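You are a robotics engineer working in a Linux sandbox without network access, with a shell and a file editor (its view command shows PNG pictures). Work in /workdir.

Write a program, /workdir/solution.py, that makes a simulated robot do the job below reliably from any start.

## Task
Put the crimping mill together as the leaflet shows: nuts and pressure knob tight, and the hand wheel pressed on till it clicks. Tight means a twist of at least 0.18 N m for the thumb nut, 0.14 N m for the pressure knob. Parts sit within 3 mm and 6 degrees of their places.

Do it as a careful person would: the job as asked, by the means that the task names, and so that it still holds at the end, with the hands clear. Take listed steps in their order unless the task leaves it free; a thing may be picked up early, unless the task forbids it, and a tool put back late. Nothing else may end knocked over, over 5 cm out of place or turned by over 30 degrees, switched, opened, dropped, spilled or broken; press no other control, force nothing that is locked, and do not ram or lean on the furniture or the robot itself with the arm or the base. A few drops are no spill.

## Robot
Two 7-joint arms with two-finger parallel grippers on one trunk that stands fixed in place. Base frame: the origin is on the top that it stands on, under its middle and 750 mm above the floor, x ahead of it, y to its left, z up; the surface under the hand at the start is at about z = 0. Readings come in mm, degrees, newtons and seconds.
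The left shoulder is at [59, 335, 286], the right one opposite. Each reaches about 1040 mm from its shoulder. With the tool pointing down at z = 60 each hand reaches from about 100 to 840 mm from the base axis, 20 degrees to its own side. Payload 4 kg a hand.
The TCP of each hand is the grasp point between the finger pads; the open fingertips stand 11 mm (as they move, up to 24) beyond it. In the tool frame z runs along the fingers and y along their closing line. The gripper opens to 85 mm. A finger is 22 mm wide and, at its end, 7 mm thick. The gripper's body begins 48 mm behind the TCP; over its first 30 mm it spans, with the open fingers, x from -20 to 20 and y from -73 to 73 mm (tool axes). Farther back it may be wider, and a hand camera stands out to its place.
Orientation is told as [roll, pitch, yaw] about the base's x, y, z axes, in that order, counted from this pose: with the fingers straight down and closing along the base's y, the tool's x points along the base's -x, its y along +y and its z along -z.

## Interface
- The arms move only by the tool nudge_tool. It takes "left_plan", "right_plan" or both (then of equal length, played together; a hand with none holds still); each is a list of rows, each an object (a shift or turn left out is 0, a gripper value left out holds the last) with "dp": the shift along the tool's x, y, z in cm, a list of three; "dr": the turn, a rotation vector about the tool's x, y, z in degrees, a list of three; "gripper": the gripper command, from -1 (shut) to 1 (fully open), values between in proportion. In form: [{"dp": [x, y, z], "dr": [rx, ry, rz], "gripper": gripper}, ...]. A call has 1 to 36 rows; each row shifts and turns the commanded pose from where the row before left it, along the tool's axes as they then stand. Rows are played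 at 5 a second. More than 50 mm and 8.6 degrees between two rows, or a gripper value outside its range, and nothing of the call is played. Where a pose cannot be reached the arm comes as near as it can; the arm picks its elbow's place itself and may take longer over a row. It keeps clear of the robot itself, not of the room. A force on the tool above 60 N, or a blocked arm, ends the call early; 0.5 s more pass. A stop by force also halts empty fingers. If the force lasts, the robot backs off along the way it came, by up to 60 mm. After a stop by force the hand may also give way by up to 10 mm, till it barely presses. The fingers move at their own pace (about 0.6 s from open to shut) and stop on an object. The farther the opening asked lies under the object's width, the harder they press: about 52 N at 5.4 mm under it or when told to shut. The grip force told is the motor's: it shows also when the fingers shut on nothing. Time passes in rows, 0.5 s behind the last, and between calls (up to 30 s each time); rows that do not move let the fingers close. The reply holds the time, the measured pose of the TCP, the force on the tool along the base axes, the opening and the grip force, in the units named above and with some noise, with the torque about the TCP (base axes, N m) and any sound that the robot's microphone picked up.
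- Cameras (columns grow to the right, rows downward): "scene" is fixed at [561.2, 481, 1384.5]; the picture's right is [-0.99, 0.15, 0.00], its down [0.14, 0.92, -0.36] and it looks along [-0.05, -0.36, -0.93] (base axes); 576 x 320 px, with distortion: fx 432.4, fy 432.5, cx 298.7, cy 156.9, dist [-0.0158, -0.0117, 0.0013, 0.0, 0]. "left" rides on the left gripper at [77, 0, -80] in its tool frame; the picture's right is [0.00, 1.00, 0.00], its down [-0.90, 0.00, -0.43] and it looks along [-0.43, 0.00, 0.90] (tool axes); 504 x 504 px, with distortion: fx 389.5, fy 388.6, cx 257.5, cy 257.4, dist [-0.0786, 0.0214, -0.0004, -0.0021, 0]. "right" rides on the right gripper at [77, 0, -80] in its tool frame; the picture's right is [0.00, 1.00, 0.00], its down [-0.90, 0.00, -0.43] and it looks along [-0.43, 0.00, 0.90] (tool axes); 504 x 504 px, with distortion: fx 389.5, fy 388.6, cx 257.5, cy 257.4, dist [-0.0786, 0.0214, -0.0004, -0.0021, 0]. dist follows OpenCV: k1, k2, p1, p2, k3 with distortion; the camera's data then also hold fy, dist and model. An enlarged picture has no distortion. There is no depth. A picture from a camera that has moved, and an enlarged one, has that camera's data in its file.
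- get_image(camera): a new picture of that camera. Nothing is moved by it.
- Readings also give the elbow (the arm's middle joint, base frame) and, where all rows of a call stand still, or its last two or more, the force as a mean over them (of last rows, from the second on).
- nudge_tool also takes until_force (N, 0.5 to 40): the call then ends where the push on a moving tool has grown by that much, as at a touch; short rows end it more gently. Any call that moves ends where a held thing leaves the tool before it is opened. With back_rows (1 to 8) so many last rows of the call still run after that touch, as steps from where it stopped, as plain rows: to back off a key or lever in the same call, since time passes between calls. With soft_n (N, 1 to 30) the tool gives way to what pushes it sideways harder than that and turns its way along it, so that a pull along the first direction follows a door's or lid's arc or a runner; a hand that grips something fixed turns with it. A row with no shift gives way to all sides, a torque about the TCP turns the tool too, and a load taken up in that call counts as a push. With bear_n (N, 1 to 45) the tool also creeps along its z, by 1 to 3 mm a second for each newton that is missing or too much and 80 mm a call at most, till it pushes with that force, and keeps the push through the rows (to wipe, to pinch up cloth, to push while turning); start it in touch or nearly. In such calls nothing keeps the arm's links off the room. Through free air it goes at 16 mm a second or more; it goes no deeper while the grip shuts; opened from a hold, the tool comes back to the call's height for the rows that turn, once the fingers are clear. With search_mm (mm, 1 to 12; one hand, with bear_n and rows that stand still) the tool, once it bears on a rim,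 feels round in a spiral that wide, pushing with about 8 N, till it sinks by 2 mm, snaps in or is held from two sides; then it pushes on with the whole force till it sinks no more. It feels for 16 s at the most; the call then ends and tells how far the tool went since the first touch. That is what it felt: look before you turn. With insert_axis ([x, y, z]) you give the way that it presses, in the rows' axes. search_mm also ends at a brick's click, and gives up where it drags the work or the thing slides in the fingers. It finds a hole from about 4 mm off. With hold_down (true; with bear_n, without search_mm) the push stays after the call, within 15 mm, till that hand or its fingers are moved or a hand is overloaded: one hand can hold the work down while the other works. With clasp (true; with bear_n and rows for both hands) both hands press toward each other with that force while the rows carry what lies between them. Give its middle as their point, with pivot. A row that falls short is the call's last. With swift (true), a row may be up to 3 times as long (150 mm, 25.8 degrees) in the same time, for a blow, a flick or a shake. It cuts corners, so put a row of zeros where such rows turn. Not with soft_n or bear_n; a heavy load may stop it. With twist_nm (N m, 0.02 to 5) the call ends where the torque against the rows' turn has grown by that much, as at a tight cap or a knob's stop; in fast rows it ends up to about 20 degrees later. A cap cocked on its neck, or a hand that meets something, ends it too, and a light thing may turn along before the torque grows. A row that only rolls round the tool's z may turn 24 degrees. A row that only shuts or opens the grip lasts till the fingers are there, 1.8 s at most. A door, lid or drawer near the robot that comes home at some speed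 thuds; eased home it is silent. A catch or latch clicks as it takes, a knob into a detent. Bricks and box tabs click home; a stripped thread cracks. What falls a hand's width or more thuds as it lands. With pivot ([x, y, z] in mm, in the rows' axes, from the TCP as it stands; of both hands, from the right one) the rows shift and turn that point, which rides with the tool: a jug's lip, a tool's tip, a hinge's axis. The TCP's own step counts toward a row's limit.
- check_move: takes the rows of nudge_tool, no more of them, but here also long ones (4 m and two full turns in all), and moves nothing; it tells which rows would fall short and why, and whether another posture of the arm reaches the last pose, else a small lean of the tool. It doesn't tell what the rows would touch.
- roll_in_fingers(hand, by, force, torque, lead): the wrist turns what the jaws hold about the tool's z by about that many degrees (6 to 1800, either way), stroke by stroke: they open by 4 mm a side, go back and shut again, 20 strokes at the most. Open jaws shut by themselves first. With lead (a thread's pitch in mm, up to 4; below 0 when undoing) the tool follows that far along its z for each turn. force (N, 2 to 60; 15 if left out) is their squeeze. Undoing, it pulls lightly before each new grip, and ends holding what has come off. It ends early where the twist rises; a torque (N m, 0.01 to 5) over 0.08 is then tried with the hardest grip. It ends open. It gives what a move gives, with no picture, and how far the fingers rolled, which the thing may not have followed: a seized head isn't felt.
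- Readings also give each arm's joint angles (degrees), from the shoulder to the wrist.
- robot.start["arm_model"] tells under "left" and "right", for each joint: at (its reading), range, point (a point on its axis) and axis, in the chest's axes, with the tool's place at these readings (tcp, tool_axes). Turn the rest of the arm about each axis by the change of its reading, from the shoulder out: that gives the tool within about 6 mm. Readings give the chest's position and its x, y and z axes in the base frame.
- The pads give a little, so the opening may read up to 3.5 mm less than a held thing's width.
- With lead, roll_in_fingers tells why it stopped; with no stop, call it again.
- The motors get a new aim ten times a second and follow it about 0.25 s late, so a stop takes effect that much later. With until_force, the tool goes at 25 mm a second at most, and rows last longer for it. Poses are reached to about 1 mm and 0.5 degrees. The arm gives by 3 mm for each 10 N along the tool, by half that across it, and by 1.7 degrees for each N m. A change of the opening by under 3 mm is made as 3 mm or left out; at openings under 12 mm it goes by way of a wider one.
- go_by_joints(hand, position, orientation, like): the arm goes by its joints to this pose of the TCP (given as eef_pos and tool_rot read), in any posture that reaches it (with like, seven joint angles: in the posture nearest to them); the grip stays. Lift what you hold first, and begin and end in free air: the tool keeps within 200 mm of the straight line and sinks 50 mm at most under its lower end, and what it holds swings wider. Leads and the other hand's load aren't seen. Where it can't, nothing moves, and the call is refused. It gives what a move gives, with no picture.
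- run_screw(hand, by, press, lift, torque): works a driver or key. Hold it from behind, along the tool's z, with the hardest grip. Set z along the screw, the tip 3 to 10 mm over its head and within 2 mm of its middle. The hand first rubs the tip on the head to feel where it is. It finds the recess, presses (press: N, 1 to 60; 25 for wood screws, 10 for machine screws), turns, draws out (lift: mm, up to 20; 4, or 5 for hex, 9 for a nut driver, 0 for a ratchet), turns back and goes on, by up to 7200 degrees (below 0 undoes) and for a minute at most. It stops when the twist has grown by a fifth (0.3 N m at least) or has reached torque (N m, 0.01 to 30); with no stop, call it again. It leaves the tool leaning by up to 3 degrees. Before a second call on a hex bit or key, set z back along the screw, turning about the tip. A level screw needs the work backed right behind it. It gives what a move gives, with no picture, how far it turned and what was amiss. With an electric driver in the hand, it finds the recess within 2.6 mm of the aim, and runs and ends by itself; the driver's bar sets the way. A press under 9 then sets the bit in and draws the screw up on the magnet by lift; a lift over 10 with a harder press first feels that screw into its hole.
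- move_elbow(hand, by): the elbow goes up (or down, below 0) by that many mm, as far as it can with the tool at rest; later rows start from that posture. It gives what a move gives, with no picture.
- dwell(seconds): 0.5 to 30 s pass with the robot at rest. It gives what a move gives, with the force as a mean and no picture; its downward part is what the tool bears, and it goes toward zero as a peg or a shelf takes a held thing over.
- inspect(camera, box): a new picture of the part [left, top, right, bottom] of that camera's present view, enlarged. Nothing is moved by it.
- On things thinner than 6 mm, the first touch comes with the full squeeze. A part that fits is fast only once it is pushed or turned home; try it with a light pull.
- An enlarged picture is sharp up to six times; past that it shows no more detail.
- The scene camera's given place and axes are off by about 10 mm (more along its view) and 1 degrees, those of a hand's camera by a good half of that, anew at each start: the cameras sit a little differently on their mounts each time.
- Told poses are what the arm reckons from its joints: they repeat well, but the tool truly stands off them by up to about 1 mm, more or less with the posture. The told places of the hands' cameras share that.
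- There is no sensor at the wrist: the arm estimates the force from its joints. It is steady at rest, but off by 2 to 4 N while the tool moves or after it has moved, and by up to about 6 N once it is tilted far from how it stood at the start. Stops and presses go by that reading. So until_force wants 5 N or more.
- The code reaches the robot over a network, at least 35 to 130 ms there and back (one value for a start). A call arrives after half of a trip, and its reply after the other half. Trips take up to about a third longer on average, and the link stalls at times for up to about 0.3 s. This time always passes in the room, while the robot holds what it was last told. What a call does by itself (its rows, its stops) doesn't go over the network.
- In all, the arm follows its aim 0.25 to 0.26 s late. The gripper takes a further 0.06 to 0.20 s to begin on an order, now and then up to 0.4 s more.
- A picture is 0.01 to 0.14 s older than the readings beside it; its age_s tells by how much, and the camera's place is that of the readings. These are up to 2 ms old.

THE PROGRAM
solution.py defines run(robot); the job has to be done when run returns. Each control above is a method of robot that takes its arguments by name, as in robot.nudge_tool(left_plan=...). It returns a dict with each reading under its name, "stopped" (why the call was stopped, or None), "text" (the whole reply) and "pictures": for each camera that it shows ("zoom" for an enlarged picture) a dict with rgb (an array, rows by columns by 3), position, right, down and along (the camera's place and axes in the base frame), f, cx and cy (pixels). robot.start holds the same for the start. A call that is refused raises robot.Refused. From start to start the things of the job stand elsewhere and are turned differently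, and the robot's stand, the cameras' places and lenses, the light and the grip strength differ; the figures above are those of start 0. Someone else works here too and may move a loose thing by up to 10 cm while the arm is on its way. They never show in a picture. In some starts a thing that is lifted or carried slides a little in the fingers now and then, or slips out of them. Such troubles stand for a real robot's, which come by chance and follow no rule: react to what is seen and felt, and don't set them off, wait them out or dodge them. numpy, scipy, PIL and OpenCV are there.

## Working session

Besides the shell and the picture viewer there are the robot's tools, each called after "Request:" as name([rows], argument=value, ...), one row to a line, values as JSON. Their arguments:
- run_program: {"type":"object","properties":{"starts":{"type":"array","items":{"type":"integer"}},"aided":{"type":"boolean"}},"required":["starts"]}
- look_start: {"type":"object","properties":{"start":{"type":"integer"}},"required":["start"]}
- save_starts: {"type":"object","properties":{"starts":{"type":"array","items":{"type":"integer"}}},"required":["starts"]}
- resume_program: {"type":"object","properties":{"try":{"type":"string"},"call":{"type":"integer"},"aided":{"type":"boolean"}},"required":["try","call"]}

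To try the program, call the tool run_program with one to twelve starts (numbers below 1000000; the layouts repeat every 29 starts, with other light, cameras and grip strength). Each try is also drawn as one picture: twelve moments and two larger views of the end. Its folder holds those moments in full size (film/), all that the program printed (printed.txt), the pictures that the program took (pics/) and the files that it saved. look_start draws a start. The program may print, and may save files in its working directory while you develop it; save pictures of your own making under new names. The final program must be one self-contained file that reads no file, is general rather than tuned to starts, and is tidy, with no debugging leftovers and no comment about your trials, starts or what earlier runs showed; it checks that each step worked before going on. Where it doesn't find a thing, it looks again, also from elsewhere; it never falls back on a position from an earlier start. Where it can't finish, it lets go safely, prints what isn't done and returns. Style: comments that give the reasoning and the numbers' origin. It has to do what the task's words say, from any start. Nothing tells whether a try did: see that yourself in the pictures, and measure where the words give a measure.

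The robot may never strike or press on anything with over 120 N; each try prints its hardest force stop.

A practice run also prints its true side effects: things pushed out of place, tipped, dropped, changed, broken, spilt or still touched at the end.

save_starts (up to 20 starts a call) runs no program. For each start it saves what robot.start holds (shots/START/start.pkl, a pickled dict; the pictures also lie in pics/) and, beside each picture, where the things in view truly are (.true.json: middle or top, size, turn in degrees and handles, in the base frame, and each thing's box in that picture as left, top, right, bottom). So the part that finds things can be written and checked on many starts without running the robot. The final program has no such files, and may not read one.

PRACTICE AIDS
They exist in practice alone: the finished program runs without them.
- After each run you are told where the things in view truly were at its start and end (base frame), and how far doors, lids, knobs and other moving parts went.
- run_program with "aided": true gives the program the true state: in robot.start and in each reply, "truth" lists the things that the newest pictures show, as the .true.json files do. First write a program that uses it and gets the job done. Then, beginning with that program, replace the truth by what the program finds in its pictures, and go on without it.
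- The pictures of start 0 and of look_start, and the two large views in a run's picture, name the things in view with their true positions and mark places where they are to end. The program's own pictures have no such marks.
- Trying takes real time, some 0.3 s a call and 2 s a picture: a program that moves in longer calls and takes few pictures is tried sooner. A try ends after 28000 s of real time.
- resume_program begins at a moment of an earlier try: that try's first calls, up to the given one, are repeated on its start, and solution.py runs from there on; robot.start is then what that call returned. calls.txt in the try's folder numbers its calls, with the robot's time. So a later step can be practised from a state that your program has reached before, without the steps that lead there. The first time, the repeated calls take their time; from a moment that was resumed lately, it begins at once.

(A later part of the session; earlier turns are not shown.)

```bash
cd /workdir; ls; ls dev runs; wc -l dev/*.py
```

```text
dev
pics
runs
shots
solution.py
start0
dev:
build.py
dims.py
dv.py
leaflet.png
m0_geom.py
m1_parts.py
m2_fit.py
m3_arm.py
m4_plan.py
m6_room.py
m7_job.py
mosaic.py
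mount3.pkl
pm.py
seeds3.pkl
sheet.py
t.py
truth3.pkl
x_exp.py
x_log.py
x_run.py
xlib.py

runs:
003_start3
004_start3
005_start3
006_start3
007_start3
009_start3
010_start3
011_start3
012_start3
013_start3
014_start3
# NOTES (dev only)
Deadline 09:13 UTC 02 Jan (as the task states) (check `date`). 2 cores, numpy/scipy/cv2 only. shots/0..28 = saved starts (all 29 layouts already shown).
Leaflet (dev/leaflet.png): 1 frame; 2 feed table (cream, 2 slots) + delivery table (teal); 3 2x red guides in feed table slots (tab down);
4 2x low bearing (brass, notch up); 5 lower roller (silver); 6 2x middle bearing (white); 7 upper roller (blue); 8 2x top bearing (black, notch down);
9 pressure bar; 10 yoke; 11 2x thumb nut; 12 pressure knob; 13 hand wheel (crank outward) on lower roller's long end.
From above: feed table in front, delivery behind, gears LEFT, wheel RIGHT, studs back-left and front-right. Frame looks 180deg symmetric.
R(tool)=Rz(yaw)Ry(pitch)Rx(roll)@diag(-1,1,-1). Arms mirrored; j7=0 when yaw=azimuth(from shoulder)+180; j7 rises with yaw for RIGHT, falls for LEFT. nudge returns no pictures; picture ~0.4s real.
    5 dev/build.py
   48 dev/dims.py
   19 dev/dv.py
  218 dev/m0_geom.py
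  290 dev/m1_parts.py
  129 dev/m2_fit.py
  208 dev/m3_arm.py
  158 dev/m4_plan.py
  105 dev/m6_room.py
  144 dev/m7_job.py
   14 dev/mosaic.py
   75 dev/pm.py
    8 dev/sheet.py
   18 dev/t.py
    7 dev/x_exp.py
   60 dev/x_log.py
   26 dev/x_run.py
   52 dev/xlib.py
 1584 total
```

```bash
cd /workdir/dev; cat m0_geom.py m1_parts.py
```

```text
import copy
import functools
import itertools

import cv2
import numpy as np
from scipy.optimize import least_squares
from scipy.spatial.transform import Rotation

# ---------------------------------------------------------------- poses (4x4, mm, degrees)
EX, EY, EZ = np.eye(3)


def turn(axis, degrees):
    """The pose that turns about an axis through the origin."""
    pose = np.eye(4)
    pose[:3, :3] = cv2.Rodrigues(unit(axis) * np.radians(degrees))[0]
    return pose


def shift(*xyz):
    pose = np.eye(4)
    pose[:3, 3] = np.ravel(xyz)
    return pose


def inverse(pose):
    back = np.eye(4)
    back[:3, :3] = pose[:3, :3].T
    back[:3, 3] = -pose[:3, :3].T @ pose[:3, 3]
    return back


def carry(pose, points):
    return np.asarray(points, float) @ pose[:3, :3].T + pose[:3, 3]


def unit(v):
    v = np.asarray(v, float)
    return v / (np.linalg.norm(v, axis=-1, keepdims=True) + 1e-12)


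def small_move(twist):
    """The pose for six numbers: a shift in mm and a rotation vector in degrees."""
    pose = shift(twist[:3])
    pose[:3, :3] = Rotation.from_rotvec(np.radians(twist[3:])).as_matrix()
    return pose


def twist_of(pose):
    return np.r_[pose[:3, 3], Rotation.from_matrix(pose[:3, :3]).as_rotvec(degrees=True)]


def apart(a, b):
    """How far two poses lie apart: (mm, degrees)."""
    twist = twist_of(inverse(a) @ b)
    return np.linalg.norm(twist[:3]), np.linalg.norm(twist[3:])


def angle_between(a, b):
    return np.degrees(np.arccos(np.clip(unit(a) @ unit(b), -1, 1)))


def heading(v):
    return np.degrees(np.arctan2(v[1], v[0]))


def wrap(degrees):
    return (degrees + 180) % 360 - 180


def swing(a, b):
    """The least turn that lays direction a on direction b."""
    axis = np.cross(unit(a), unit(b))
    if np.linalg.norm(axis) < 1e-9:
        axis = np.cross(a, EX if abs(unit(a)[0]) < 0.9 else EY)
    return turn(axis, angle_between(a, b))


def upright(side, up, origin=(0, 0, 0)):
    """The pose whose z is up and whose y lies as near to side as it can."""
    z = unit(up)
    x = unit(np.cross(side, z))
    pose = shift(origin)
    pose[:3, :3] = np.c_[x, np.cross(z, x), z]
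    return pose


def turned_about(pose, rotation, point):
    return shift(point) @ rotation @ shift(-np.asarray(point)) @ pose


# ---------------------------------------------------------------- shapes
class Shape:
    """A thing as the program knows it: edges to match in pictures, and boxes and rods that hide and block."""

    def __init__(self, spacing=2.0):
        self.spacing = spacing
        self.points, self.tangents, self.sunk = np.zeros((0, 3)), np.zeros((0, 3)), np.zeros(0)
        self.boxes, self.rods, self.outlined = [], [], []

    def add_edge(self, points, tangents, sunk=0.0):
        """sunk is the depth of an edge that lies in a hollow which the boxes leave out."""
        self.points, self.tangents = np.vstack([self.points, points]), np.vstack([self.tangents, tangents])
        self.sunk = np.r_[self.sunk, np.full(len(points), sunk)]

    def line(self, a, b, sunk=0.0):
        a, b = np.array(a, float), np.array(b, float)
        count = max(1, int(np.linalg.norm(b - a) / self.spacing))
        at = (np.arange(count)[:, None] + 0.5) / count
        self.add_edge(a + (b - a) * at, np.tile(unit(b - a), (count, 1)), sunk)

    def rectangle(self, x0, x1, y0, y1, z, sunk=0.0):
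        corners = [(x0, y0, z), (x1, y0, z), (x1, y1, z), (x0, y1, z)]
        for a, b in zip(corners, corners[1:] + corners[:1]):
            self.line(a, b, sunk)

    def slot(self, x, y, z, half_width, half_length, chamfer):
        """A slot along y in a top face: the outer and the inner edge of its chamfer."""
        for wider in (0, chamfer):
            self.rectangle(x - half_width - wider, x + half_width + wider, y - half_length - wider,
                           y + half_length + wider, z - chamfer + wider, chamfer - wider)

    def arc(self, centre, axis, radius, first=0, last=360, least=4):
        """Part of a circle round a coordinate axis (0, 1 or 2); angles count from the next axis."""
        u, v = np.eye(3)[(axis + 1) % 3], np.eye(3)[(axis + 2) % 3]
        count = max(least, int(np.radians(last - first) * radius / self.spacing))
        at = np.radians(first + (last - first) * (np.arange(count)[:, None] + 0.5) / count)
        self.add_edge(centre + radius * (np.cos(at) * u + np.sin(at) * v), np.cos(at) * v - np.sin(at) * u)

    def box(self, x0, x1, y0, y1, z0, z1, edges=True):
        low, high = np.minimum((x0, y0, z0), (x1, y1, z1)), np.maximum((x0, y0, z0), (x1, y1, z1))
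        self.boxes.append((shift((low + high) / 2), (high - low) / 2))
        if edges:
            self.rectangle(x0, x1, y0, y1, z0)
            self.rectangle(x0, x1, y0, y1, z1)
            for x, y in itertools.product((x0, x1), (y0, y1)):
                self.line((x, y, z0), (x, y, z1))

    def rod(self, centre, axis, first, last, radius, rims=(1, 1), outline=True):
        """A cylinder along a coordinate axis, from centre + first to centre + last."""
        along = np.eye(3)[axis]
        entry = (shift(centre + along * (first + last) / 2) @ swing(EZ, along), radius, abs(last - first) / 2)
        self.rods.append(entry)
        if outline:
            self.outlined.append(entry)
        for end, wanted in zip((first, last), rims):
            if wanted:
                self.arc(centre + along * end, axis, radius)

    def edges_from(self, eye):
        """The edge points that this eye sees and their tangents, with the outlines that the rods have from there."""
        points, tangents = [self.points], [self.tangents]
        for pose, radius, half in self.outlined:
            local = carry(inverse(pose), eye)
            reach = np.hypot(*local[:2])
            if reach > 1.5 * radius:
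                count = max(2, int(2 * half / self.spacing))
                z = ((np.arange(count) + 0.5) / count * 2 - 1) * half
                for side in (-1, 1):
                    at = np.arctan2(local[1], local[0]) + side * np.arccos(radius / reach)
                    touch = np.tile((radius * np.cos(at), radius * np.sin(at)), (count, 1))
                    points.append(carry(pose, np.c_[touch, z]))
                    tangents.append(np.tile(pose[:3, 2], (count, 1)))
        points, tangents = np.vstack(points), np.vstack(tangents)
        probes = points.copy()
        probes[:len(self.sunk), 2] += self.sunk
        seen = (self.entry(eye, probes, -0.15) >= 1) & (np.abs((unit(points - eye) * tangents).sum(1)) < 0.97)
        return points[seen], tangents[seen]

    def entry(self, eye, points, margin):
        """Where the ray from the eye (0) through each point (1) enters the shape, grown by the margin; inf for a miss."""
        first = np.full(len(points), np.inf)
        with np.errstate(divide="ignore", invalid="ignore"):
            for pose, half in self.boxes:
                start, ray = (eye - pose[:3, 3]) @ pose[:3, :3], (points - eye) @ pose[:3, :3]
                t0, t1 = (-half - margin - start) / ray, (half + margin - start) / ray
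                enter, leave = np.minimum(t0, t1).max(1), np.maximum(t0, t1).min(1)
                first = np.where((enter < leave) & (leave > 0) & (enter < first), enter, first)
            for pose, radius, half in self.rods:
                start, ray = (eye - pose[:3, 3]) @ pose[:3, :3], (points - eye) @ pose[:3, :3]
                a, b = (ray[:, :2] ** 2).sum(1), ray[:, :2] @ start[:2]
                root = np.sqrt(b * b - a * (start[:2] @ start[:2] - (radius + margin) ** 2))
                t0, t1 = (-half - margin - start[2]) / ray[:, 2], (half + margin - start[2]) / ray[:, 2]
                enter = np.maximum((-b - root) / a, np.minimum(t0, t1))
                leave = np.minimum((-b + root) / a, np.maximum(t0, t1))
                first = np.where((enter < leave) & (leave > 0) & (enter < first), enter, first)
        return first

    def skin(self):
        """Points all over the surface, 4 mm apart, and wider apart on what is bulky."""
        def spread(half, step):
            return np.linspace(-half, half, int(np.ceil(2 * half / step)) + 1)

        points = []
        for pose, half in self.boxes:
            step = max(4.0, half.max() / 12)
            grid = np.stack(np.meshgrid(*[spread(h, step) for h in half]), -1).reshape(-1, 3)
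            points.append(carry(pose, grid[np.isclose(np.abs(grid), half).any(1)]))
        for pose, radius, half in self.rods:
            step = max(4.0, radius / 4)
            rings = [(radius, z) for z in spread(half, step)]
            rings += [(r, z) for r in np.arange(radius - step, 0, -step) for z in (-half, half)]
            for r, z in rings:
                at = spread(np.pi, step / max(r, 2 * step))
                points.append(carry(pose, np.c_[r * np.cos(at), r * np.sin(at), np.full(len(at), z)]))
        return np.vstack(points)

    def middle(self):
        return (self.skin.min(0) + self.skin.max(0)) / 2

    def radius(self):
        return np.linalg.norm(self.skin - self.middle, axis=1).max()


# ---------------------------------------------------------------- the kit
# All sizes were measured on the parts with the hand cameras. A part's own axes are those that it has in the
# finished mill: x along the rollers toward the hand wheel, y from the feed table to the delivery table, z up.
ORIGIN = np.zeros(3)
SIDES = (-1, 1)
POST_TOP, STUD_TOP = 88.0, 109.2
STUDS = ((60, -20), (-60, 20))


def frame_shape():
    shape = Shape(2.37)
    shape.box(-75, 75, -80, 80, 0, 12)
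    for sx, sy in itertools.product(SIDES, SIDES):
        shape.slot(36 * sx, 52 * sy, 12, 2.25, 17.3, 1.2)
        # A post, with a chamfer of 1.5 x 2 mm on the three sides that lead a bearing in.
        x0, x1, y0, y1, neck = 54 * sx, 66 * sx, 10.4 * sy, 30 * sy, POST_TOP - 2
        shape.box(x0, x1, y0, y1, 12, neck, edges=False)
        shape.box(x0 + 1.5 * sx, x1 - 1.5 * sx, y0 + 1.5 * sy, y1, 12, POST_TOP, edges=False)
        shape.rectangle(x0 + 1.5 * sx, x1 - 1.5 * sx, y0 + 1.5 * sy, y1, POST_TOP)
        shape.line((x0, y0, neck), (x1, y0, neck))
        for x in (x0, x1):
            shape.line((x, y0, 20), (x, y0, neck))
            shape.line((x, y1, 12), (x, y1, neck))
            shape.line((x, y0, neck), (x, y1, neck))
    for x, y in STUDS:
        shape.box(x - 6, x + 6, -10.4, 10.4, 12, 20, edges=False)
        for face in (x - 6, x + 6):
            shape.line((face, -10.4, 20), (face, 10.4, 20))
        shape.rod(np.array([x, y, 0]), 2, POST_TOP, STUD_TOP - 1, 3, rims=(0, 0))
        shape.arc(np.array([x, y, STUD_TOP]), 2, 2.3, least=10)
    return shape


def table_shape(slotted):
    shape = Shape(2.37)
    shape.box(-48, 48, -25, 25, 35, 41)
    for sx in SIDES:
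        shape.box(34 * sx, 38 * sx, -17, 17, 0, 35)
        if slotted:
            shape.slot(24 * sx, -3, 41, 1.7, 10.3, 1.0)
    return shape


def guide_shape():
    shape = Shape(1.13)
    shape.box(-4, 4, -19, 19, -3, 10)
    shape.box(-1.5, 1.5, -10.1, 10.1, -10, -3)
    return shape


def bearing_shape(height, notches):
    """An H seen from above, whose grooves take the posts; notches tells the ends (-1, 1) that take a shaft."""
    shape = Shape(1.13)
    thick, wide, core, groove, notch, top = 9.4, 14.0, 10.0, 6.4, 4.25, height / 2
    for sy in SIDES:
        shape.box(-thick, thick, sy * notch, sy * core, -top, top, edges=False)
        for sx in SIDES:
            shape.box(sx * groove, sx * thick, sy * core, sy * wide, 1.5 - top, top - 1.5, edges=False)
            shape.box(sx * (groove + 1.2), sx * thick, sy * core, sy * wide, -top, top, edges=False)
            shape.line((sx * thick, sy * wide, -top), (sx * thick, sy * wide, top))
            shape.line((sx * groove, sy * wide, 1 - top), (sx * groove, sy * wide, top - 1))
            for sz in SIDES:
                shape.line((sx * thick, sy * notch * (sz in notches), sz * top), (sx * thick, sy * wide, sz * top))
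                shape.line((sx * thick, sy * wide, sz * top), (sx * (groove + 1), sy * wide, sz * top))
                shape.line((sx * groove, sy * core, sz * (top - 1)), (sx * groove, sy * wide, sz * (top - 1)))
        for sz in SIDES:
            shape.line((-groove, sy * core, sz * top), (groove, sy * core, sz * top))
            if sz in notches:
                shape.line((-thick, sy * notch, sz * top), (thick, sy * notch, sz * top))
    shape.box(-thick, thick, -notch, notch, notch * (-1 in notches) - top, top - notch * (1 in notches), edges=False)
    for sz, sx in itertools.product(notches, SIDES):
        shape.arc(np.array([sx * thick, 0, sz * top]), 0, notch, *((200, 340) if sz > 0 else (20, 160)))
    return shape


def roller_shape(driven):
    shape = Shape(1.87)
    shape.rod(ORIGIN, 0, -48.7, 48.7, 13.95)
    shape.rod(ORIGIN, 0, -72, -48.7, 4, rims=(0, 0))
    shape.rod(ORIGIN, 0, -81, -72, 14.3)
    if driven:
        shape.rod(ORIGIN, 0, 48.7, 73, 4, rims=(0, 0))
        shape.rod(ORIGIN, 0, 73, 80, 7.5)
        shape.rod(ORIGIN, 0, 80, 91, 4, rims=(0, 1))
    else:
        shape.rod(ORIGIN, 0, 48.7, 69.2, 4, rims=(0, 1))
    return shape


def bar_shape():
    shape = Shape(2.37)
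    shape.box(-66.6, 66.6, -9.6, 9.6, -3.9, 3.9)
    for sx in SIDES:
        shape.box(66.6 * sx, 70.6 * sx, -13.8, 13.8, -3.9, 3.9)
    return shape


def yoke_shape():
    shape = Shape(2.37)
    shape.box(-70, 70, -28, 28, -4, 4)
    for (x, y), radius in zip(STUDS + ((0, 0),), (3.75, 3.75, 4.3)):
        for z in (-4, 4):
            shape.arc(np.array([x, y, z]), 2, radius, least=16)
    return shape


def nut_shape():
    shape = Shape(1.13)
    shape.rod(ORIGIN, 2, 5.8, 14.3, 12.8, rims=(1, 0))
    shape.rod(ORIGIN, 2, 0, 5.8, 7, rims=(1, 0))
    shape.arc(15 * EZ, 2, 12.1)
    for z in (0, 15):
        shape.arc(z * EZ, 2, 3.2)
    return shape


def knob_shape():
    shape = Shape(1.13)
    shape.rod(ORIGIN, 2, 21.9, 33.9, 16.8, rims=(1, 0))
    shape.rod(ORIGIN, 2, 0, 21.9, 4, rims=(1, 0))
    shape.arc(34.9 * EZ, 2, 15.6)
    return shape


def wheel_shape():
    shape = Shape(1.13)
    shape.rod(ORIGIN, 0, -6, 6, 22.8)
    shape.arc(6 * EX, 0, 4.24)
    shape.arc(-6 * EX, 0, 5.3)
    shape.rod(15 * EZ, 0, 6, 22, 4.6, rims=(0, 1))
    return shape


def tray_shape(fixtures):
    """A tray of 266 x 306 mm with its wooden fixtures (x, y, half sizes, top)."""
    shape = Shape(5.0)
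    shape.box(-133, 133, -153, 153, 0, 5, edges=False)
    for side in SIDES:
        shape.box(128 * side, 133 * side, -153, 153, 0, 10, edges=False)
        shape.box(-133, 133, 148 * side, 153 * side, 0, 10, edges=False)
        shape.line((133 * side, -135, 10), (133 * side, 135, 10))
        shape.line((-115, 153 * side, 10), (115, 153 * side, 10))
    for x, y, half_x, half_y, top in fixtures:
        shape.box(x - half_x, x + half_x, y - half_y, y + half_y, 5, top, edges=False)
        shape.rectangle(x - half_x, x + half_x, y - half_y, y + half_y, top)
    return shape


def leaflet_shape():
    """The board of 418 x 297 mm that leans back at 55 degrees, from the middle of its lower edge; with its grid."""
    shape, lean = Shape(6.0), turn(EX, 55)
    shape.boxes.append((lean @ shift(0, 148.5, -3), np.array([209, 148.5, 2.5])))
    for u in (-209, 209, *(80.2 * (np.arange(6) - 2.5))):
        shape.line(carry(lean, (u, 8.4, 0)), carry(lean, (u, 264.9, 0)))
    for v in (0, 297, *(8.4 + 85.5 * np.arange(4))):
        shape.line(carry(lean, (-200, v, 0)), carry(lean, (200, v, 0)))
    return shape


class Faces:
    """Two opposite faces to grip, width apart along the axis across, and the patch of them that the pads should cover.

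    enough is the part of the patch (mm^2) that makes a sure grip; fits tells whether the fingers are then out of
    the way at the part's seat. axes has its origin in the patch's middle and its y across.
    """

    def __init__(self, across, width, centre, half, enough, fits=True):
        self.width, self.enough, self.fits = width, enough, fits
        self.axes = upright(across, EX if across[2] else EZ, centre)
        steps = [np.arange(0.25 - h, h, 0.5) if h else np.zeros(1) for h in half]
        self.patch = centre + np.stack(np.meshgrid(*steps), -1).reshape(-1, 3)

    def turned(self, pose):
        other = copy.copy(self)
        other.axes, other.patch = pose @ self.axes, carry(pose, self.patch)
        return other

    def hold(self, grip):
        """How sure the grip is (0 to 1) with the tool at this pose in the part's axes."""
        x, _, z = carry(inverse(grip), self.patch).T
        return min(1.0, 0.25 * np.count_nonzero((np.abs(x) < 11) & (z < finger_tip(self.width) - 0.5)) / self.enough)


HALF_TURN = [np.eye(4), turn(EZ, 180)]
ANY_WAY_UP = HALF_TURN + [turn(EX, 180), turn(EY, 180)]


def all_round(axis):
    return [turn(axis, degrees) for degrees in range(0, 360, 15)]


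class Kind:
    """A kind of part.

    twins are the turns that leave it the same, round the axis (0 or 2) that it is round about, if any.
    It comes to its seat from the side that way points to, begins to engage entry mm before the seat, and may be
    let go up to drop mm above it, guided as it is there.
    """

    def __init__(self, name, shape, colour, twins, faces=(), seats=(), entry=0.0, drop=0.0, round_about=None, way=EZ):
        self.name, self.shape, self.colour, self.twins, self.way = name, shape, colour, twins, way
        self.seats, self.entry, self.drop, self.round_about = seats, entry, drop, round_about
        self.faces = list(faces) if round_about is None else [f.turned(t) for f in faces for t in twins[:12]]
        self.middle, self.radius = shape.middle, shape.radius


def table_kind(name, colour, slotted, y):
    return Kind(name, table_shape(slotted), colour, HALF_TURN[:2 - slotted], [Faces(EY, 50, (0, 0, 38), (9, 0, 3), 100)],
                [shift(0, y, TABLE_TOP - 41)], entry=53 - TABLE_TOP, drop=1.0)


def bearing_kind(name, colour, height, notches, bottom):
    faces = [Faces(EX, 18.8, ORIGIN, (0, 9, height / 2), 190),
             Faces(EY, 28, ORIGIN, (9, 0, height / 2), 190, fits=False),
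             Faces(EZ, height, ORIGIN, (9, 9, 0), 190, fits=False)]
    return Kind(name, bearing_shape(height, notches), colour, ANY_WAY_UP if len(notches) == 2 else HALF_TURN, faces,
                [shift(x, 0, bottom + height / 2) for x in (-60, 60)], entry=POST_TOP - bottom, drop=24.0)


def roller_kind(name, colour, driven, height):
    return Kind(name, roller_shape(driven), colour, all_round(EX), [Faces(EY, 27.5, ORIGIN, (9, 0, 2), 72)],
                [shift(0, 0, height)], entry=POST_TOP + 4 - height, drop=10.0, round_about=0)


TABLE_TOP = 45.0
FRAME = Kind("frame", frame_shape(), "crimson", HALF_TURN)
FEED = table_kind("feed table", "pale", True, -52)
DELIVERY = table_kind("delivery table", "teal", False, 52)
GUIDE = Kind("paper guide", guide_shape(), "red", HALF_TURN,
             [Faces(EX, 8, (0, 0, 3.5), (0, 9, 6.5), 190), Faces(EY, 38, (0, 0, 3.5), (4, 0, 6.5), 90)],
             [shift(x, -55, TABLE_TOP + 3) for x in (-24, 24)], entry=7.0, drop=2.0)
LOW = bearing_kind("low bearing", "brass", 12.3, (1,), 20.0)
LOWER = roller_kind("lower roller", "steel", True, 32.05)
MIDDLE = bearing_kind("middle bearing", "pale", 27.3, (-1, 1), 32.3)
UPPER = roller_kind("upper roller", "blue", False, 59.35)
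TOP = bearing_kind("top bearing", "black", 18.0, (-1,), 59.6)
BAR = Kind("pressure bar", bar_shape(), "steel", ANY_WAY_UP, [Faces(EY, 19.2, ORIGIN, (9, 0, 4), 130)],
           [shift(0, 0, 81.6)], entry=10.4, drop=2.0)
YOKE = Kind("yoke", yoke_shape(), "crimson", HALF_TURN, [Faces(EY, 56, ORIGIN, (9, 0, 4), 130)],
            [shift(0, 0, 92)], entry=STUD_TOP - POST_TOP, drop=2.0)
NUT = Kind("thumb nut", nut_shape(), "brass", all_round(EZ), [Faces(EY, 25.6, (0, 0, 10.4), (3, 0, 4.5), 50)],
           [shift(x, y, 96) for x, y in STUDS], entry=STUD_TOP - 96, round_about=2)
KNOB = Kind("pressure knob", knob_shape(), "black", all_round(EZ), [Faces(EY, 33.6, (0, 0, 28.4), (3, 0, 6), 66)],
            [shift(0, 0, 85.6)], entry=10.4, round_about=2)
WHEEL = Kind("hand wheel", wheel_shape(), "pale", all_round(EX), [Faces(EY, 45.6, ORIGIN, (6, 0, 3), 72)],
             [shift(86, 0, 32.05)], entry=11.0, round_about=0, way=EX)
# The leaflet's steps 2 to 13, in its order.
PARTS = (FEED, DELIVERY, GUIDE, LOW, LOWER, MIDDLE, UPPER, TOP, BAR, YOKE, NUT, KNOB, WHEEL)

ROLLER_TRAY = Kind("roller tray", tray_shape([(-101, -71, 12, 50, 13)] + [
    (x, y, 3, 15, 28) for x in (-48, 72) for y in (46, 114)]), "grey", HALF_TURN[:1])
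YOKE_TRAY = Kind("yoke tray", tray_shape([(-85, 75, 3, 70, 14), (-5, 75, 3, 70, 14), (85, 25, 15, 15, 19),
                                          (75, 100, 14, 22, 16)]), "grey", HALF_TURN[:1])
LEAFLET = Kind("leaflet", leaflet_shape(), "pale", HALF_TURN[:1])


class Thing:
    """One thing in the room; seat is its pose in the frame's axes once it has been fitted there."""

    def __init__(self, kind, pose):
        self.kind, self.pose, self.seat = kind, pose, None

    @property
    def middle(self):
        return carry(self.pose, self.kind.middle)


def finger_tip(opening):
    """How far the tips stand beyond the TCP: 11 mm when open and 24 mm when shut, on links of 57.5 mm."""
    return 11.5 + np.sqrt(57.5 ** 2 - (37 - (85 - opening) / 2) ** 2) - 44


@functools.cache
def hand_shape(opening, whole=True):
    """The gripper at this opening (whole mm) in the tool's axes; whole adds what its camera can't see."""
    shape, inner, tip = Shape(), opening / 2, finger_tip(opening)
    for side in SIDES:
        shape.box(-11, 11, side * inner, side * (inner + 7), tip - 37.5, tip, edges=False)
        shape.box(-7.5, 7.5, side * inner, side * (inner + 13.5), tip - 38, tip - 7, edges=False)
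        shape.box(-14, 14, side * (inner + 2), side * (inner + 35), tip - 65, tip - 37, edges=False)
        shape.box(-19.5, 19.5, side * min(inner + 2, 13), side * (inner + 13), -60, tip - 39, edges=False)
    shape.box(-20, 20, -73, 73, -95, -48, edges=False)
    if whole:
        shape.box(64, 100, -16, 16, -115, -74, edges=False)
        shape.box(-57, -32, -25, 25, -123, -79, edges=False)
        shape.rod(ORIGIN, 2, -170, -90, 45, rims=(0, 0), outline=False)
        shape.rod(ORIGIN, 2, -360, -170, 68, rims=(0, 0), outline=False)
    return shape
```

```bash
cd /workdir/dev; cat m2_fit.py m3_arm.py
```

```text
# ---------------------------------------------------------------- matching shapes to pictures
class View:
    """An undistorted picture, the pose of its camera (x right, y down, z along) and what blocks its sight."""

    def __init__(self, rgb, focal, centre, camera, blockers=()):
        self.rgb, self.focal, self.centre = rgb, focal, np.array(centre, float)
        self.camera, self.blockers = camera, list(blockers)
        self.size = np.array(rgb.shape[1::-1])
        # The root lifts the edges within black parts to the strength of those within pale ones.
        self.levels = [cv2.GaussianBlur(16 * np.sqrt(rgb.astype(np.float32) + 10), (0, 0), 0.9)]

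    def level(self, n):
        while len(self.levels) <= n:
            self.levels.append(cv2.GaussianBlur(self.levels[-1], (0, 0), 0.8 * 2 ** (len(self.levels) - 1) * 1.7))
        return self.levels[n]

    def project(self, points):
        local = carry(inverse(self.camera), points)
        return self.focal * local[..., :2] / np.maximum(local[..., 2:], 1.0) + self.centre

    def ray(self, pixels):
        pixels = np.asarray(pixels, float)
        local = np.concatenate([(pixels - self.centre) / self.focal, np.ones(pixels.shape[:-1] + (1,))], -1)
        return local @ self.camera[:3, :3].T

    def on_plane(self, pixels, height):
        ray, eye = self.ray(pixels), self.camera[:3, 3]
        return eye + ray * (height - eye[2]) / np.minimum(ray[..., 2:], -1e-3)

    def scale_at(self, point):
        """Pixels for each mm at this point."""
        return self.focal / max(carry(inverse(self.camera), point)[2], 1.0)

    def shows(self, points, others=(), border=4):
        pixels = self.project(points)
        seen = ((pixels > border) & (pixels < self.size - border)).all(1)
        for shape, pose in [*self.blockers, *others]:
            back = inverse(pose)
            seen[seen] = shape.entry(carry(back, self.camera[:3, 3]), carry(back, points[seen]), 0.4) >= 1
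        return seen

    def edges_of(self, shape, pose, others=()):
        """The shape's edge points that this view shows (own axes) and the edges' normals in the picture."""
        points, tangents = shape.edges_from(carry(inverse(pose), self.camera[:3, 3]))
        seen = self.shows(carry(pose, points), others)
        points, tangents = points[seen], tangents[seen]
        along = unit(self.project(carry(pose, points + 0.1 * tangents)) - self.project(carry(pose, points)))
        return points, np.c_[-along[:, 1], along[:, 0]]

    def steps_across(self, pixels, normals, reach):
        """The four strongest steps in colour within reach px across each edge point: (offsets, strengths)."""
        level = int(np.clip(np.log2(reach / 6), 0, 3))
        stride, count = 2.0 ** level, int(np.ceil(reach / 2 ** level)) + 2
        offsets = np.arange(-count, count + 1) * stride
        line = pixels[:, None] + offsets[None, :, None] * normals[:, None]
        along = np.c_[normals[:, 1], -normals[:, 0]][:, None] * stride
        profile = sum(cv2.remap(self.level(level), (line + k * along).astype(np.float32), None, cv2.INTER_LINEAR,
                                borderMode=cv2.BORDER_REPLICATE) for k in (-1.5, 0, 1.5)) / 3
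        slope = np.linalg.norm(profile[:, 2:] - profile[:, :-2], axis=2) / 2
        before, here, after = slope[:, :-2], slope[:, 1:-1], slope[:, 2:]
        strength = np.where((here >= before) & (here > after), here, 0)
        place = offsets[2:-2] + stride * np.clip((after - before) / (2 * (2 * here - before - after) + 1e-6), -1, 1)
        best = np.argsort(-strength, axis=1)[:, :4]
        return np.take_along_axis(place, best, 1), np.take_along_axis(strength, best, 1)


FAINT, PLAIN = 1.2, 6.0     # slopes of the lifted picture: what grain gives, and what a plain edge gives at least


class Fit:
    """A pose that was matched; support is the share of the edges in view that lie on a step in colour."""

    def __init__(self, pose, support, count, information):
        self.pose, self.support, self.count, self.information = pose, support, count, information


def fit_edges(shape, pose, views, reach, spread, others=(), expected=None):
    """Moves the shape till its edges lie on the pictures' edges, from within reach mm.

    spread is how far the pose may well lie from the expected one: mm and degrees, in that pose's axes,
    or a 6 x 6 information matrix. A seventh unknown lets the shape swell or shrink by some 0.2 mm, as rounded
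    edges and glare make it seem to; else that would pass for a change of its distance.
    """
    expected = pose if expected is None else expected
    prior = np.eye(7) / 0.2 ** 2
    prior[:6, :6] = spread if np.ndim(spread) == 2 else np.diag(1 / np.square(np.array(spread, float)))
    scales = [view.scale_at(pose[:3, 3]) for view in views]
    reaches = [reach]
    while reaches[-1] * max(scales) > 3:
        reaches.append(reaches[-1] / 2)
    information, agreeing, count, swell = prior * 0, 0.0, 0, 0.0
    for reach in reaches + reaches[-1:]:
        found = []
        for view, scale in zip(views, scales):
            points, normals = view.edges_of(shape, pose, others)
            if len(points):
                outward = (points - shape.middle) / shape.radius
                pixels, window = view.project(carry(pose, points + swell * outward)), max(reach * scale, 2.5)
                found.append((view, points, outward, normals, pixels, window, *view.steps_across(pixels, normals, window)))
        if not found:
            return Fit(pose, 0.0, 0, information[:6, :6])
        for _ in range(3):
            information, pull, agreeing, count = np.zeros((7, 7)), np.zeros(7), 0.0, 0
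            for view, points, outward, normals, pixels, window, places, strengths in found:
                to_camera = inverse(view.camera) @ pose
                local = carry(to_camera, points + swell * outward)
                now = view.focal * local[:, :2] / local[:, 2:] + view.centre
                misses = places - ((now - pixels) * normals).sum(1)[:, None]
                # Steps beyond the plain strength count a little more, so that an outline wins over its shadow.
                sure = np.clip((strengths - FAINT) / (PLAIN - FAINT), 0, 1)
                liking = sure * np.maximum(strengths / PLAIN, 1) ** 0.3 * np.exp(-2 * (misses / window) ** 2)
                pick = np.arange(len(points)), liking.argmax(1)
                miss = misses[pick]
                weight = sure[pick] / (1 + (miss / (0.3 * window)) ** 2) ** 2
                # Neighbouring points share their errors, so each counts as if it were 0.5 windows off.
                weight /= (0.5 * window) ** 2
                push = np.c_[normals, -(normals * local[:, :2]).sum(1) / local[:, 2]] * view.focal / local[:, 2:]
                push = push @ to_camera[:3, :3]
                slopes = np.c_[push, np.cross(points, push) * np.pi / 180, (push * outward).sum(1)]
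                information += slopes.T @ (slopes * weight[:, None])
                pull += slopes.T @ (weight * miss)
                allowed = max(1.2, 0.2 * view.focal / local[:, 2].mean())
                agreeing += (np.sqrt(sure) * (np.abs(misses) < allowed)).max(1).sum()
                count += len(points)
            step = np.linalg.solve(information + prior, pull - prior @ np.r_[twist_of(inverse(expected) @ pose), swell])
            pose, swell = pose @ small_move(step[:6]), swell + step[6]
    return Fit(pose, agreeing / count, count, information[:6, :6])


# ---------------------------------------------------------------- the arms
UPPER_ARM, FOREARM, WRIST = 421.0, 314.4, 309.5     # from the arm model; WRIST is from the wrist's middle to the TCP
FINGERS_DOWN = turn(EY, 180)
NOMINAL_MOUNT = shift(77, 0, -79.7) @ turn(EZ, 90) @ turn(EX, -25.49)
ROW_TURN = 7.8      # degrees; a row may turn 8.6, and the first one also makes up for the arm's lag


class Trouble(Exception):
    """A step did not work; the text tells what was seen or felt."""


class Link:
    """The robot and its latest readings."""

    def __init__(self, robot):
        self.robot, self.readings = robot, dict(robot.start)

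    def call(self, control, **arguments):
        try:
            reply = getattr(self.robot, control)(**arguments)
        except self.robot.Refused as refusal:
            raise Trouble(f"{control} was refused: {refusal}") from refusal
        self.readings.update(reply)
        return reply


def wrist_of(poses):
    return poses[..., :3, 3] - WRIST * poses[..., :3, 2]


def dot(a, b):
    return (a * b).sum(-1)


def wrist_roll(poses, forearms):
    """The angle of the last joint: that of the tool's -y from the wrist's bending axis."""
    z, back = poses[..., :3, 2], -poses[..., :3, 1]
    hinge = unit(np.cross(forearms, z))
    return np.degrees(np.arctan2(dot(np.cross(hinge, back), z), dot(hinge, back)))


def beyond(value, easy, most):
    """A cost that is 0 as far as easy, 2 at most, and endless past it."""
    share = (value - easy) / (most - easy)
    return np.where(share > 1, np.inf, 2 * np.maximum(share, 0) ** 2)


class Hand:
    """One arm with its gripper and its camera."""

    def __init__(self, link, side):
        self.link, self.side, self.outward = link, side, 1 if side == "left" else -1
        points = link.readings["arm_model"][side]["point"]
        self.shoulder = np.add(link.readings["chest position"], (*points[0][:2], points[1][2]))
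        self.lens = link.readings["pictures"][side]
        self.mount = np.eye(4)      # by which the camera sits off its told pose
        self.offset = np.zeros(3)   # from the told TCP to the one that follows from the camera's steadier pose
        self.aim = self.pose        # the commanded pose, from which the rows count
        self.load, self.load_pose = None, None      # the thing in the fingers and its pose in the tool's axes
        # At rest the hand stands beside its own shoulder, clear of all that the other one does.
        self.rest = shift(self.shoulder + (210, 250 * self.outward, 60)) @ turn(EZ, 180 + 50 * self.outward) @ FINGERS_DOWN

    def reading(self, name):
        return np.array(self.link.readings[f"{self.side}_{name}"], float)

    @property
    def pose(self):
        pose = shift(self.reading("eef_pos") + self.offset)
        pose[:3, :3] = Rotation.from_euler("xyz", self.reading("tool_rot"), degrees=True).as_matrix()
        return pose @ FINGERS_DOWN

    @property
    def opening(self):
        return float(self.reading("width"))

    def outline(self):
        """Points all over the hand and what it holds, in the tool's axes."""
        points = hand_shape(round(self.opening)).skin
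        return np.vstack([points, carry(self.load_pose, self.load.kind.shape.skin)]) if self.load else points

    # -------- reach
    def forearms(self, wrists):
        """The forearm's direction for each place of the wrist, with the elbow on top."""
        line = wrists - self.shoulder
        length = np.clip(np.linalg.norm(line, axis=-1, keepdims=True), 200, UPPER_ARM + FOREARM - 1)
        ahead = unit(line)
        along = (UPPER_ARM ** 2 - FOREARM ** 2 + length ** 2) / (2 * length)
        return unit((length - along) * ahead - np.sqrt(UPPER_ARM ** 2 - along ** 2) * unit(EZ - ahead[..., 2:] * ahead))

    def strain(self, poses):
        """What it costs to hold each pose; endless where a joint is at its end or the other arm is too near."""
        wrists = wrist_of(poses)
        forearms, z = self.forearms(wrists), poses[..., :3, 2]
        length = np.linalg.norm(wrists - self.shoulder, axis=-1)
        bend = np.degrees(np.arccos(np.clip(dot(forearms, z), -1, 1)))
        elbow_axis = unit(np.cross(EZ, wrists - self.shoulder))
        twist = np.degrees(np.arccos(np.clip(dot(unit(np.cross(forearms, z)), elbow_axis), -1, 1)))
        across = -np.minimum(self.outward * wrists[..., 1], self.outward * poses[..., 1, 3])
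        # The elbow's range leaves 245 to 735 mm; the wrist bends by 117 degrees and rolls by 175. A straight wrist
        # is kept away from, since the joints before and behind it then spin.
        return (beyond(length, 670, 728) + beyond(-length, -320, -262) + beyond(bend, 95, 112) + beyond(-bend, -30, -12)
                + beyond(twist, 70, 115) + beyond(np.abs(wrist_roll(poses, forearms)), 125, 166)
                + beyond(across, 150, 340))

    def way_to(self, goal, relief):
        """Poses from here to the goal, over all that stands between; the wrist rolls the way that its stop leaves open."""
        start = self.aim
        share = np.linspace(0, 1, 81)[:, None]
        wrists = wrist_of(start) + share * (wrist_of(goal) - wrist_of(start))
        line = wrists - self.shoulder
        least = min(290, *np.linalg.norm(line[[0, -1]], axis=1))
        flat = np.maximum(np.linalg.norm(line[:, :2], axis=1), np.sqrt(np.maximum(least ** 2 - line[:, 2] ** 2, 0)))
        wrists[:, :2] = self.shoulder[:2] + unit(line[:, :2]) * flat[:, None]
        z = unit(start[:3, 2] + share * (goal[:3, 2] - start[:3, 2]))
        forearms = self.forearms(wrists)
        true_roll = wrist_roll(start, unit(wrist_of(start) - self.reading("elbow")))
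        first = true_roll + wrap(wrist_roll(start, forearms[0]) - true_roll)
        rolls = first + share[:, 0] * (wrist_roll(goal, forearms[-1]) - first)
        poses = np.array([upright(np.cross(axis, forearm), axis, wrist + WRIST * axis) @ turn(EZ, roll)
                          for wrist, axis, forearm, roll in zip(wrists, z, forearms, rolls)])
        outline = self.outline()
        heights = poses[:, 2, 3] + [max(0, relief.lift(carry(pose, outline), 12) + 12) for pose in poses]
        for _ in range(400):    # pulls the way tight over what it has to clear
            heights[1:-1] = np.maximum(heights[1:-1], (heights[:-2] + heights[2:]) / 2)
        poses[:, 2, 3] = heights
        kept = [poses[0]]
        for pose, following in zip(poses[1:], poses[2:]):
            distance, angle = apart(kept[-1], following)
            if distance > 35 or angle > ROW_TURN:
                kept.append(pose)
        way = [start]
        for pose in (*kept, poses[-1], goal):
            if max(apart(way[-1], pose)) > 0.01:
                way += steps_between(way[-1], pose, 36)
        return way[1:]

    # -------- motion
    def nudge(self, rows, **options):
        return self.link.call("nudge_tool", **{f"{self.side}_plan": rows}, **options)

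    def follow(self, poses, **options):
        """Goes through the poses; returns why the robot stopped, or None."""
        for first in range(0, len(poses), 35):
            part = poses[first:first + 35]
            twists = [twist_of(inverse(a) @ b) for a, b in zip([self.aim, *part], part)]
            reply = self.nudge([{"dp": (t[:3] / 10).tolist(), "dr": t[3:].tolist()} for t in twists] + [{}], **options)
            # The joints stick anywhere within half a mm of their aim, so only what lasts of a miss is made up for.
            distance, angle = apart(part[-1], self.pose)
            trusted = distance < 1.5 and angle < 1 and not reply["stopped"]
            self.aim = part[-1] @ small_move(twist_of(inverse(part[-1]) @ self.pose) / 4) if trusted else self.pose
            if reply["stopped"]:
                return reply["stopped"]
        return None

    def glide(self, goal, stride=20.0, **options):
        """Goes straight to the goal in rows of stride mm at most; returns why the robot stopped, or None."""
        return self.follow(steps_between(self.aim, goal, stride), **options)

    def travel(self, goal, relief):
        """Goes to the goal through free air."""
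        for _ in range(3):
            stopped = self.follow(self.way_to(goal, relief))
            if stopped:
                raise Trouble(f"the {self.side} hand was stopped on its way: {stopped}")
            distance, angle = apart(self.pose, goal)
            if distance < 3 and angle < 1.5:
                return
            self.raise_elbow()
        raise Trouble(f"the {self.side} hand stays {distance:.0f} mm and {angle:.0f} degrees short of its goal")

    def raise_elbow(self):
        self.link.call("move_elbow", hand=self.side, by=300)
        self.aim = self.pose

    def open_to(self, opening):
        self.nudge([{"gripper": float(np.clip(opening / 42.5 - 1, -1, 1))}])

    # -------- sight
    def look(self, point=None, field=None):
        """A picture of all that the camera sees, or enlarged on a field (mm) round a point."""
        size = np.array(self.lens["rgb"].shape[1::-1])
        middle, half = size / 2, size / 2
        if point is not None:
            local = carry(inverse(self.pose @ NOMINAL_MOUNT @ self.mount), point)
            slope = local[:2] / max(local[2], 1)
            bent = 1 + self.lens["dist"][0] * min(slope @ slope, 1)
            half = np.clip(self.lens["f"] * field / 2 / max(local[2], 1), size / 12, size / 2)
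            middle = np.clip((self.lens["cx"], self.lens["cy"]) + self.lens["f"] * slope * bent, half, size - half)
        return self.picture(np.r_[middle - half, middle + half])

    def picture(self, box):
        picture = self.link.call("inspect", camera=self.side, box=[int(round(v)) for v in box])["pictures"]["zoom"]
        told = upright(picture["down"], picture["along"], picture["position"])
        tool = told @ inverse(NOMINAL_MOUNT)
        change = tool[:3, 3] - self.pose[:3, 3]
        self.offset, self.aim = self.offset + change, shift(change) @ self.aim
        view = View(picture["rgb"], picture["f"], (picture["cx"], picture["cy"]), told @ self.mount,
                    [(hand_shape(round(self.opening), False), tool)])
        view.told, view.tool = told, tool
        return view


def steps_between(start, goal, stride):
    twist = twist_of(inverse(start) @ goal)
    count = int(np.ceil(max(np.linalg.norm(twist[:3]) / stride, np.linalg.norm(twist[3:]) / ROW_TURN, 1e-6)))
    return [start @ small_move(twist * (n + 1) / count) for n in range(count)]
```

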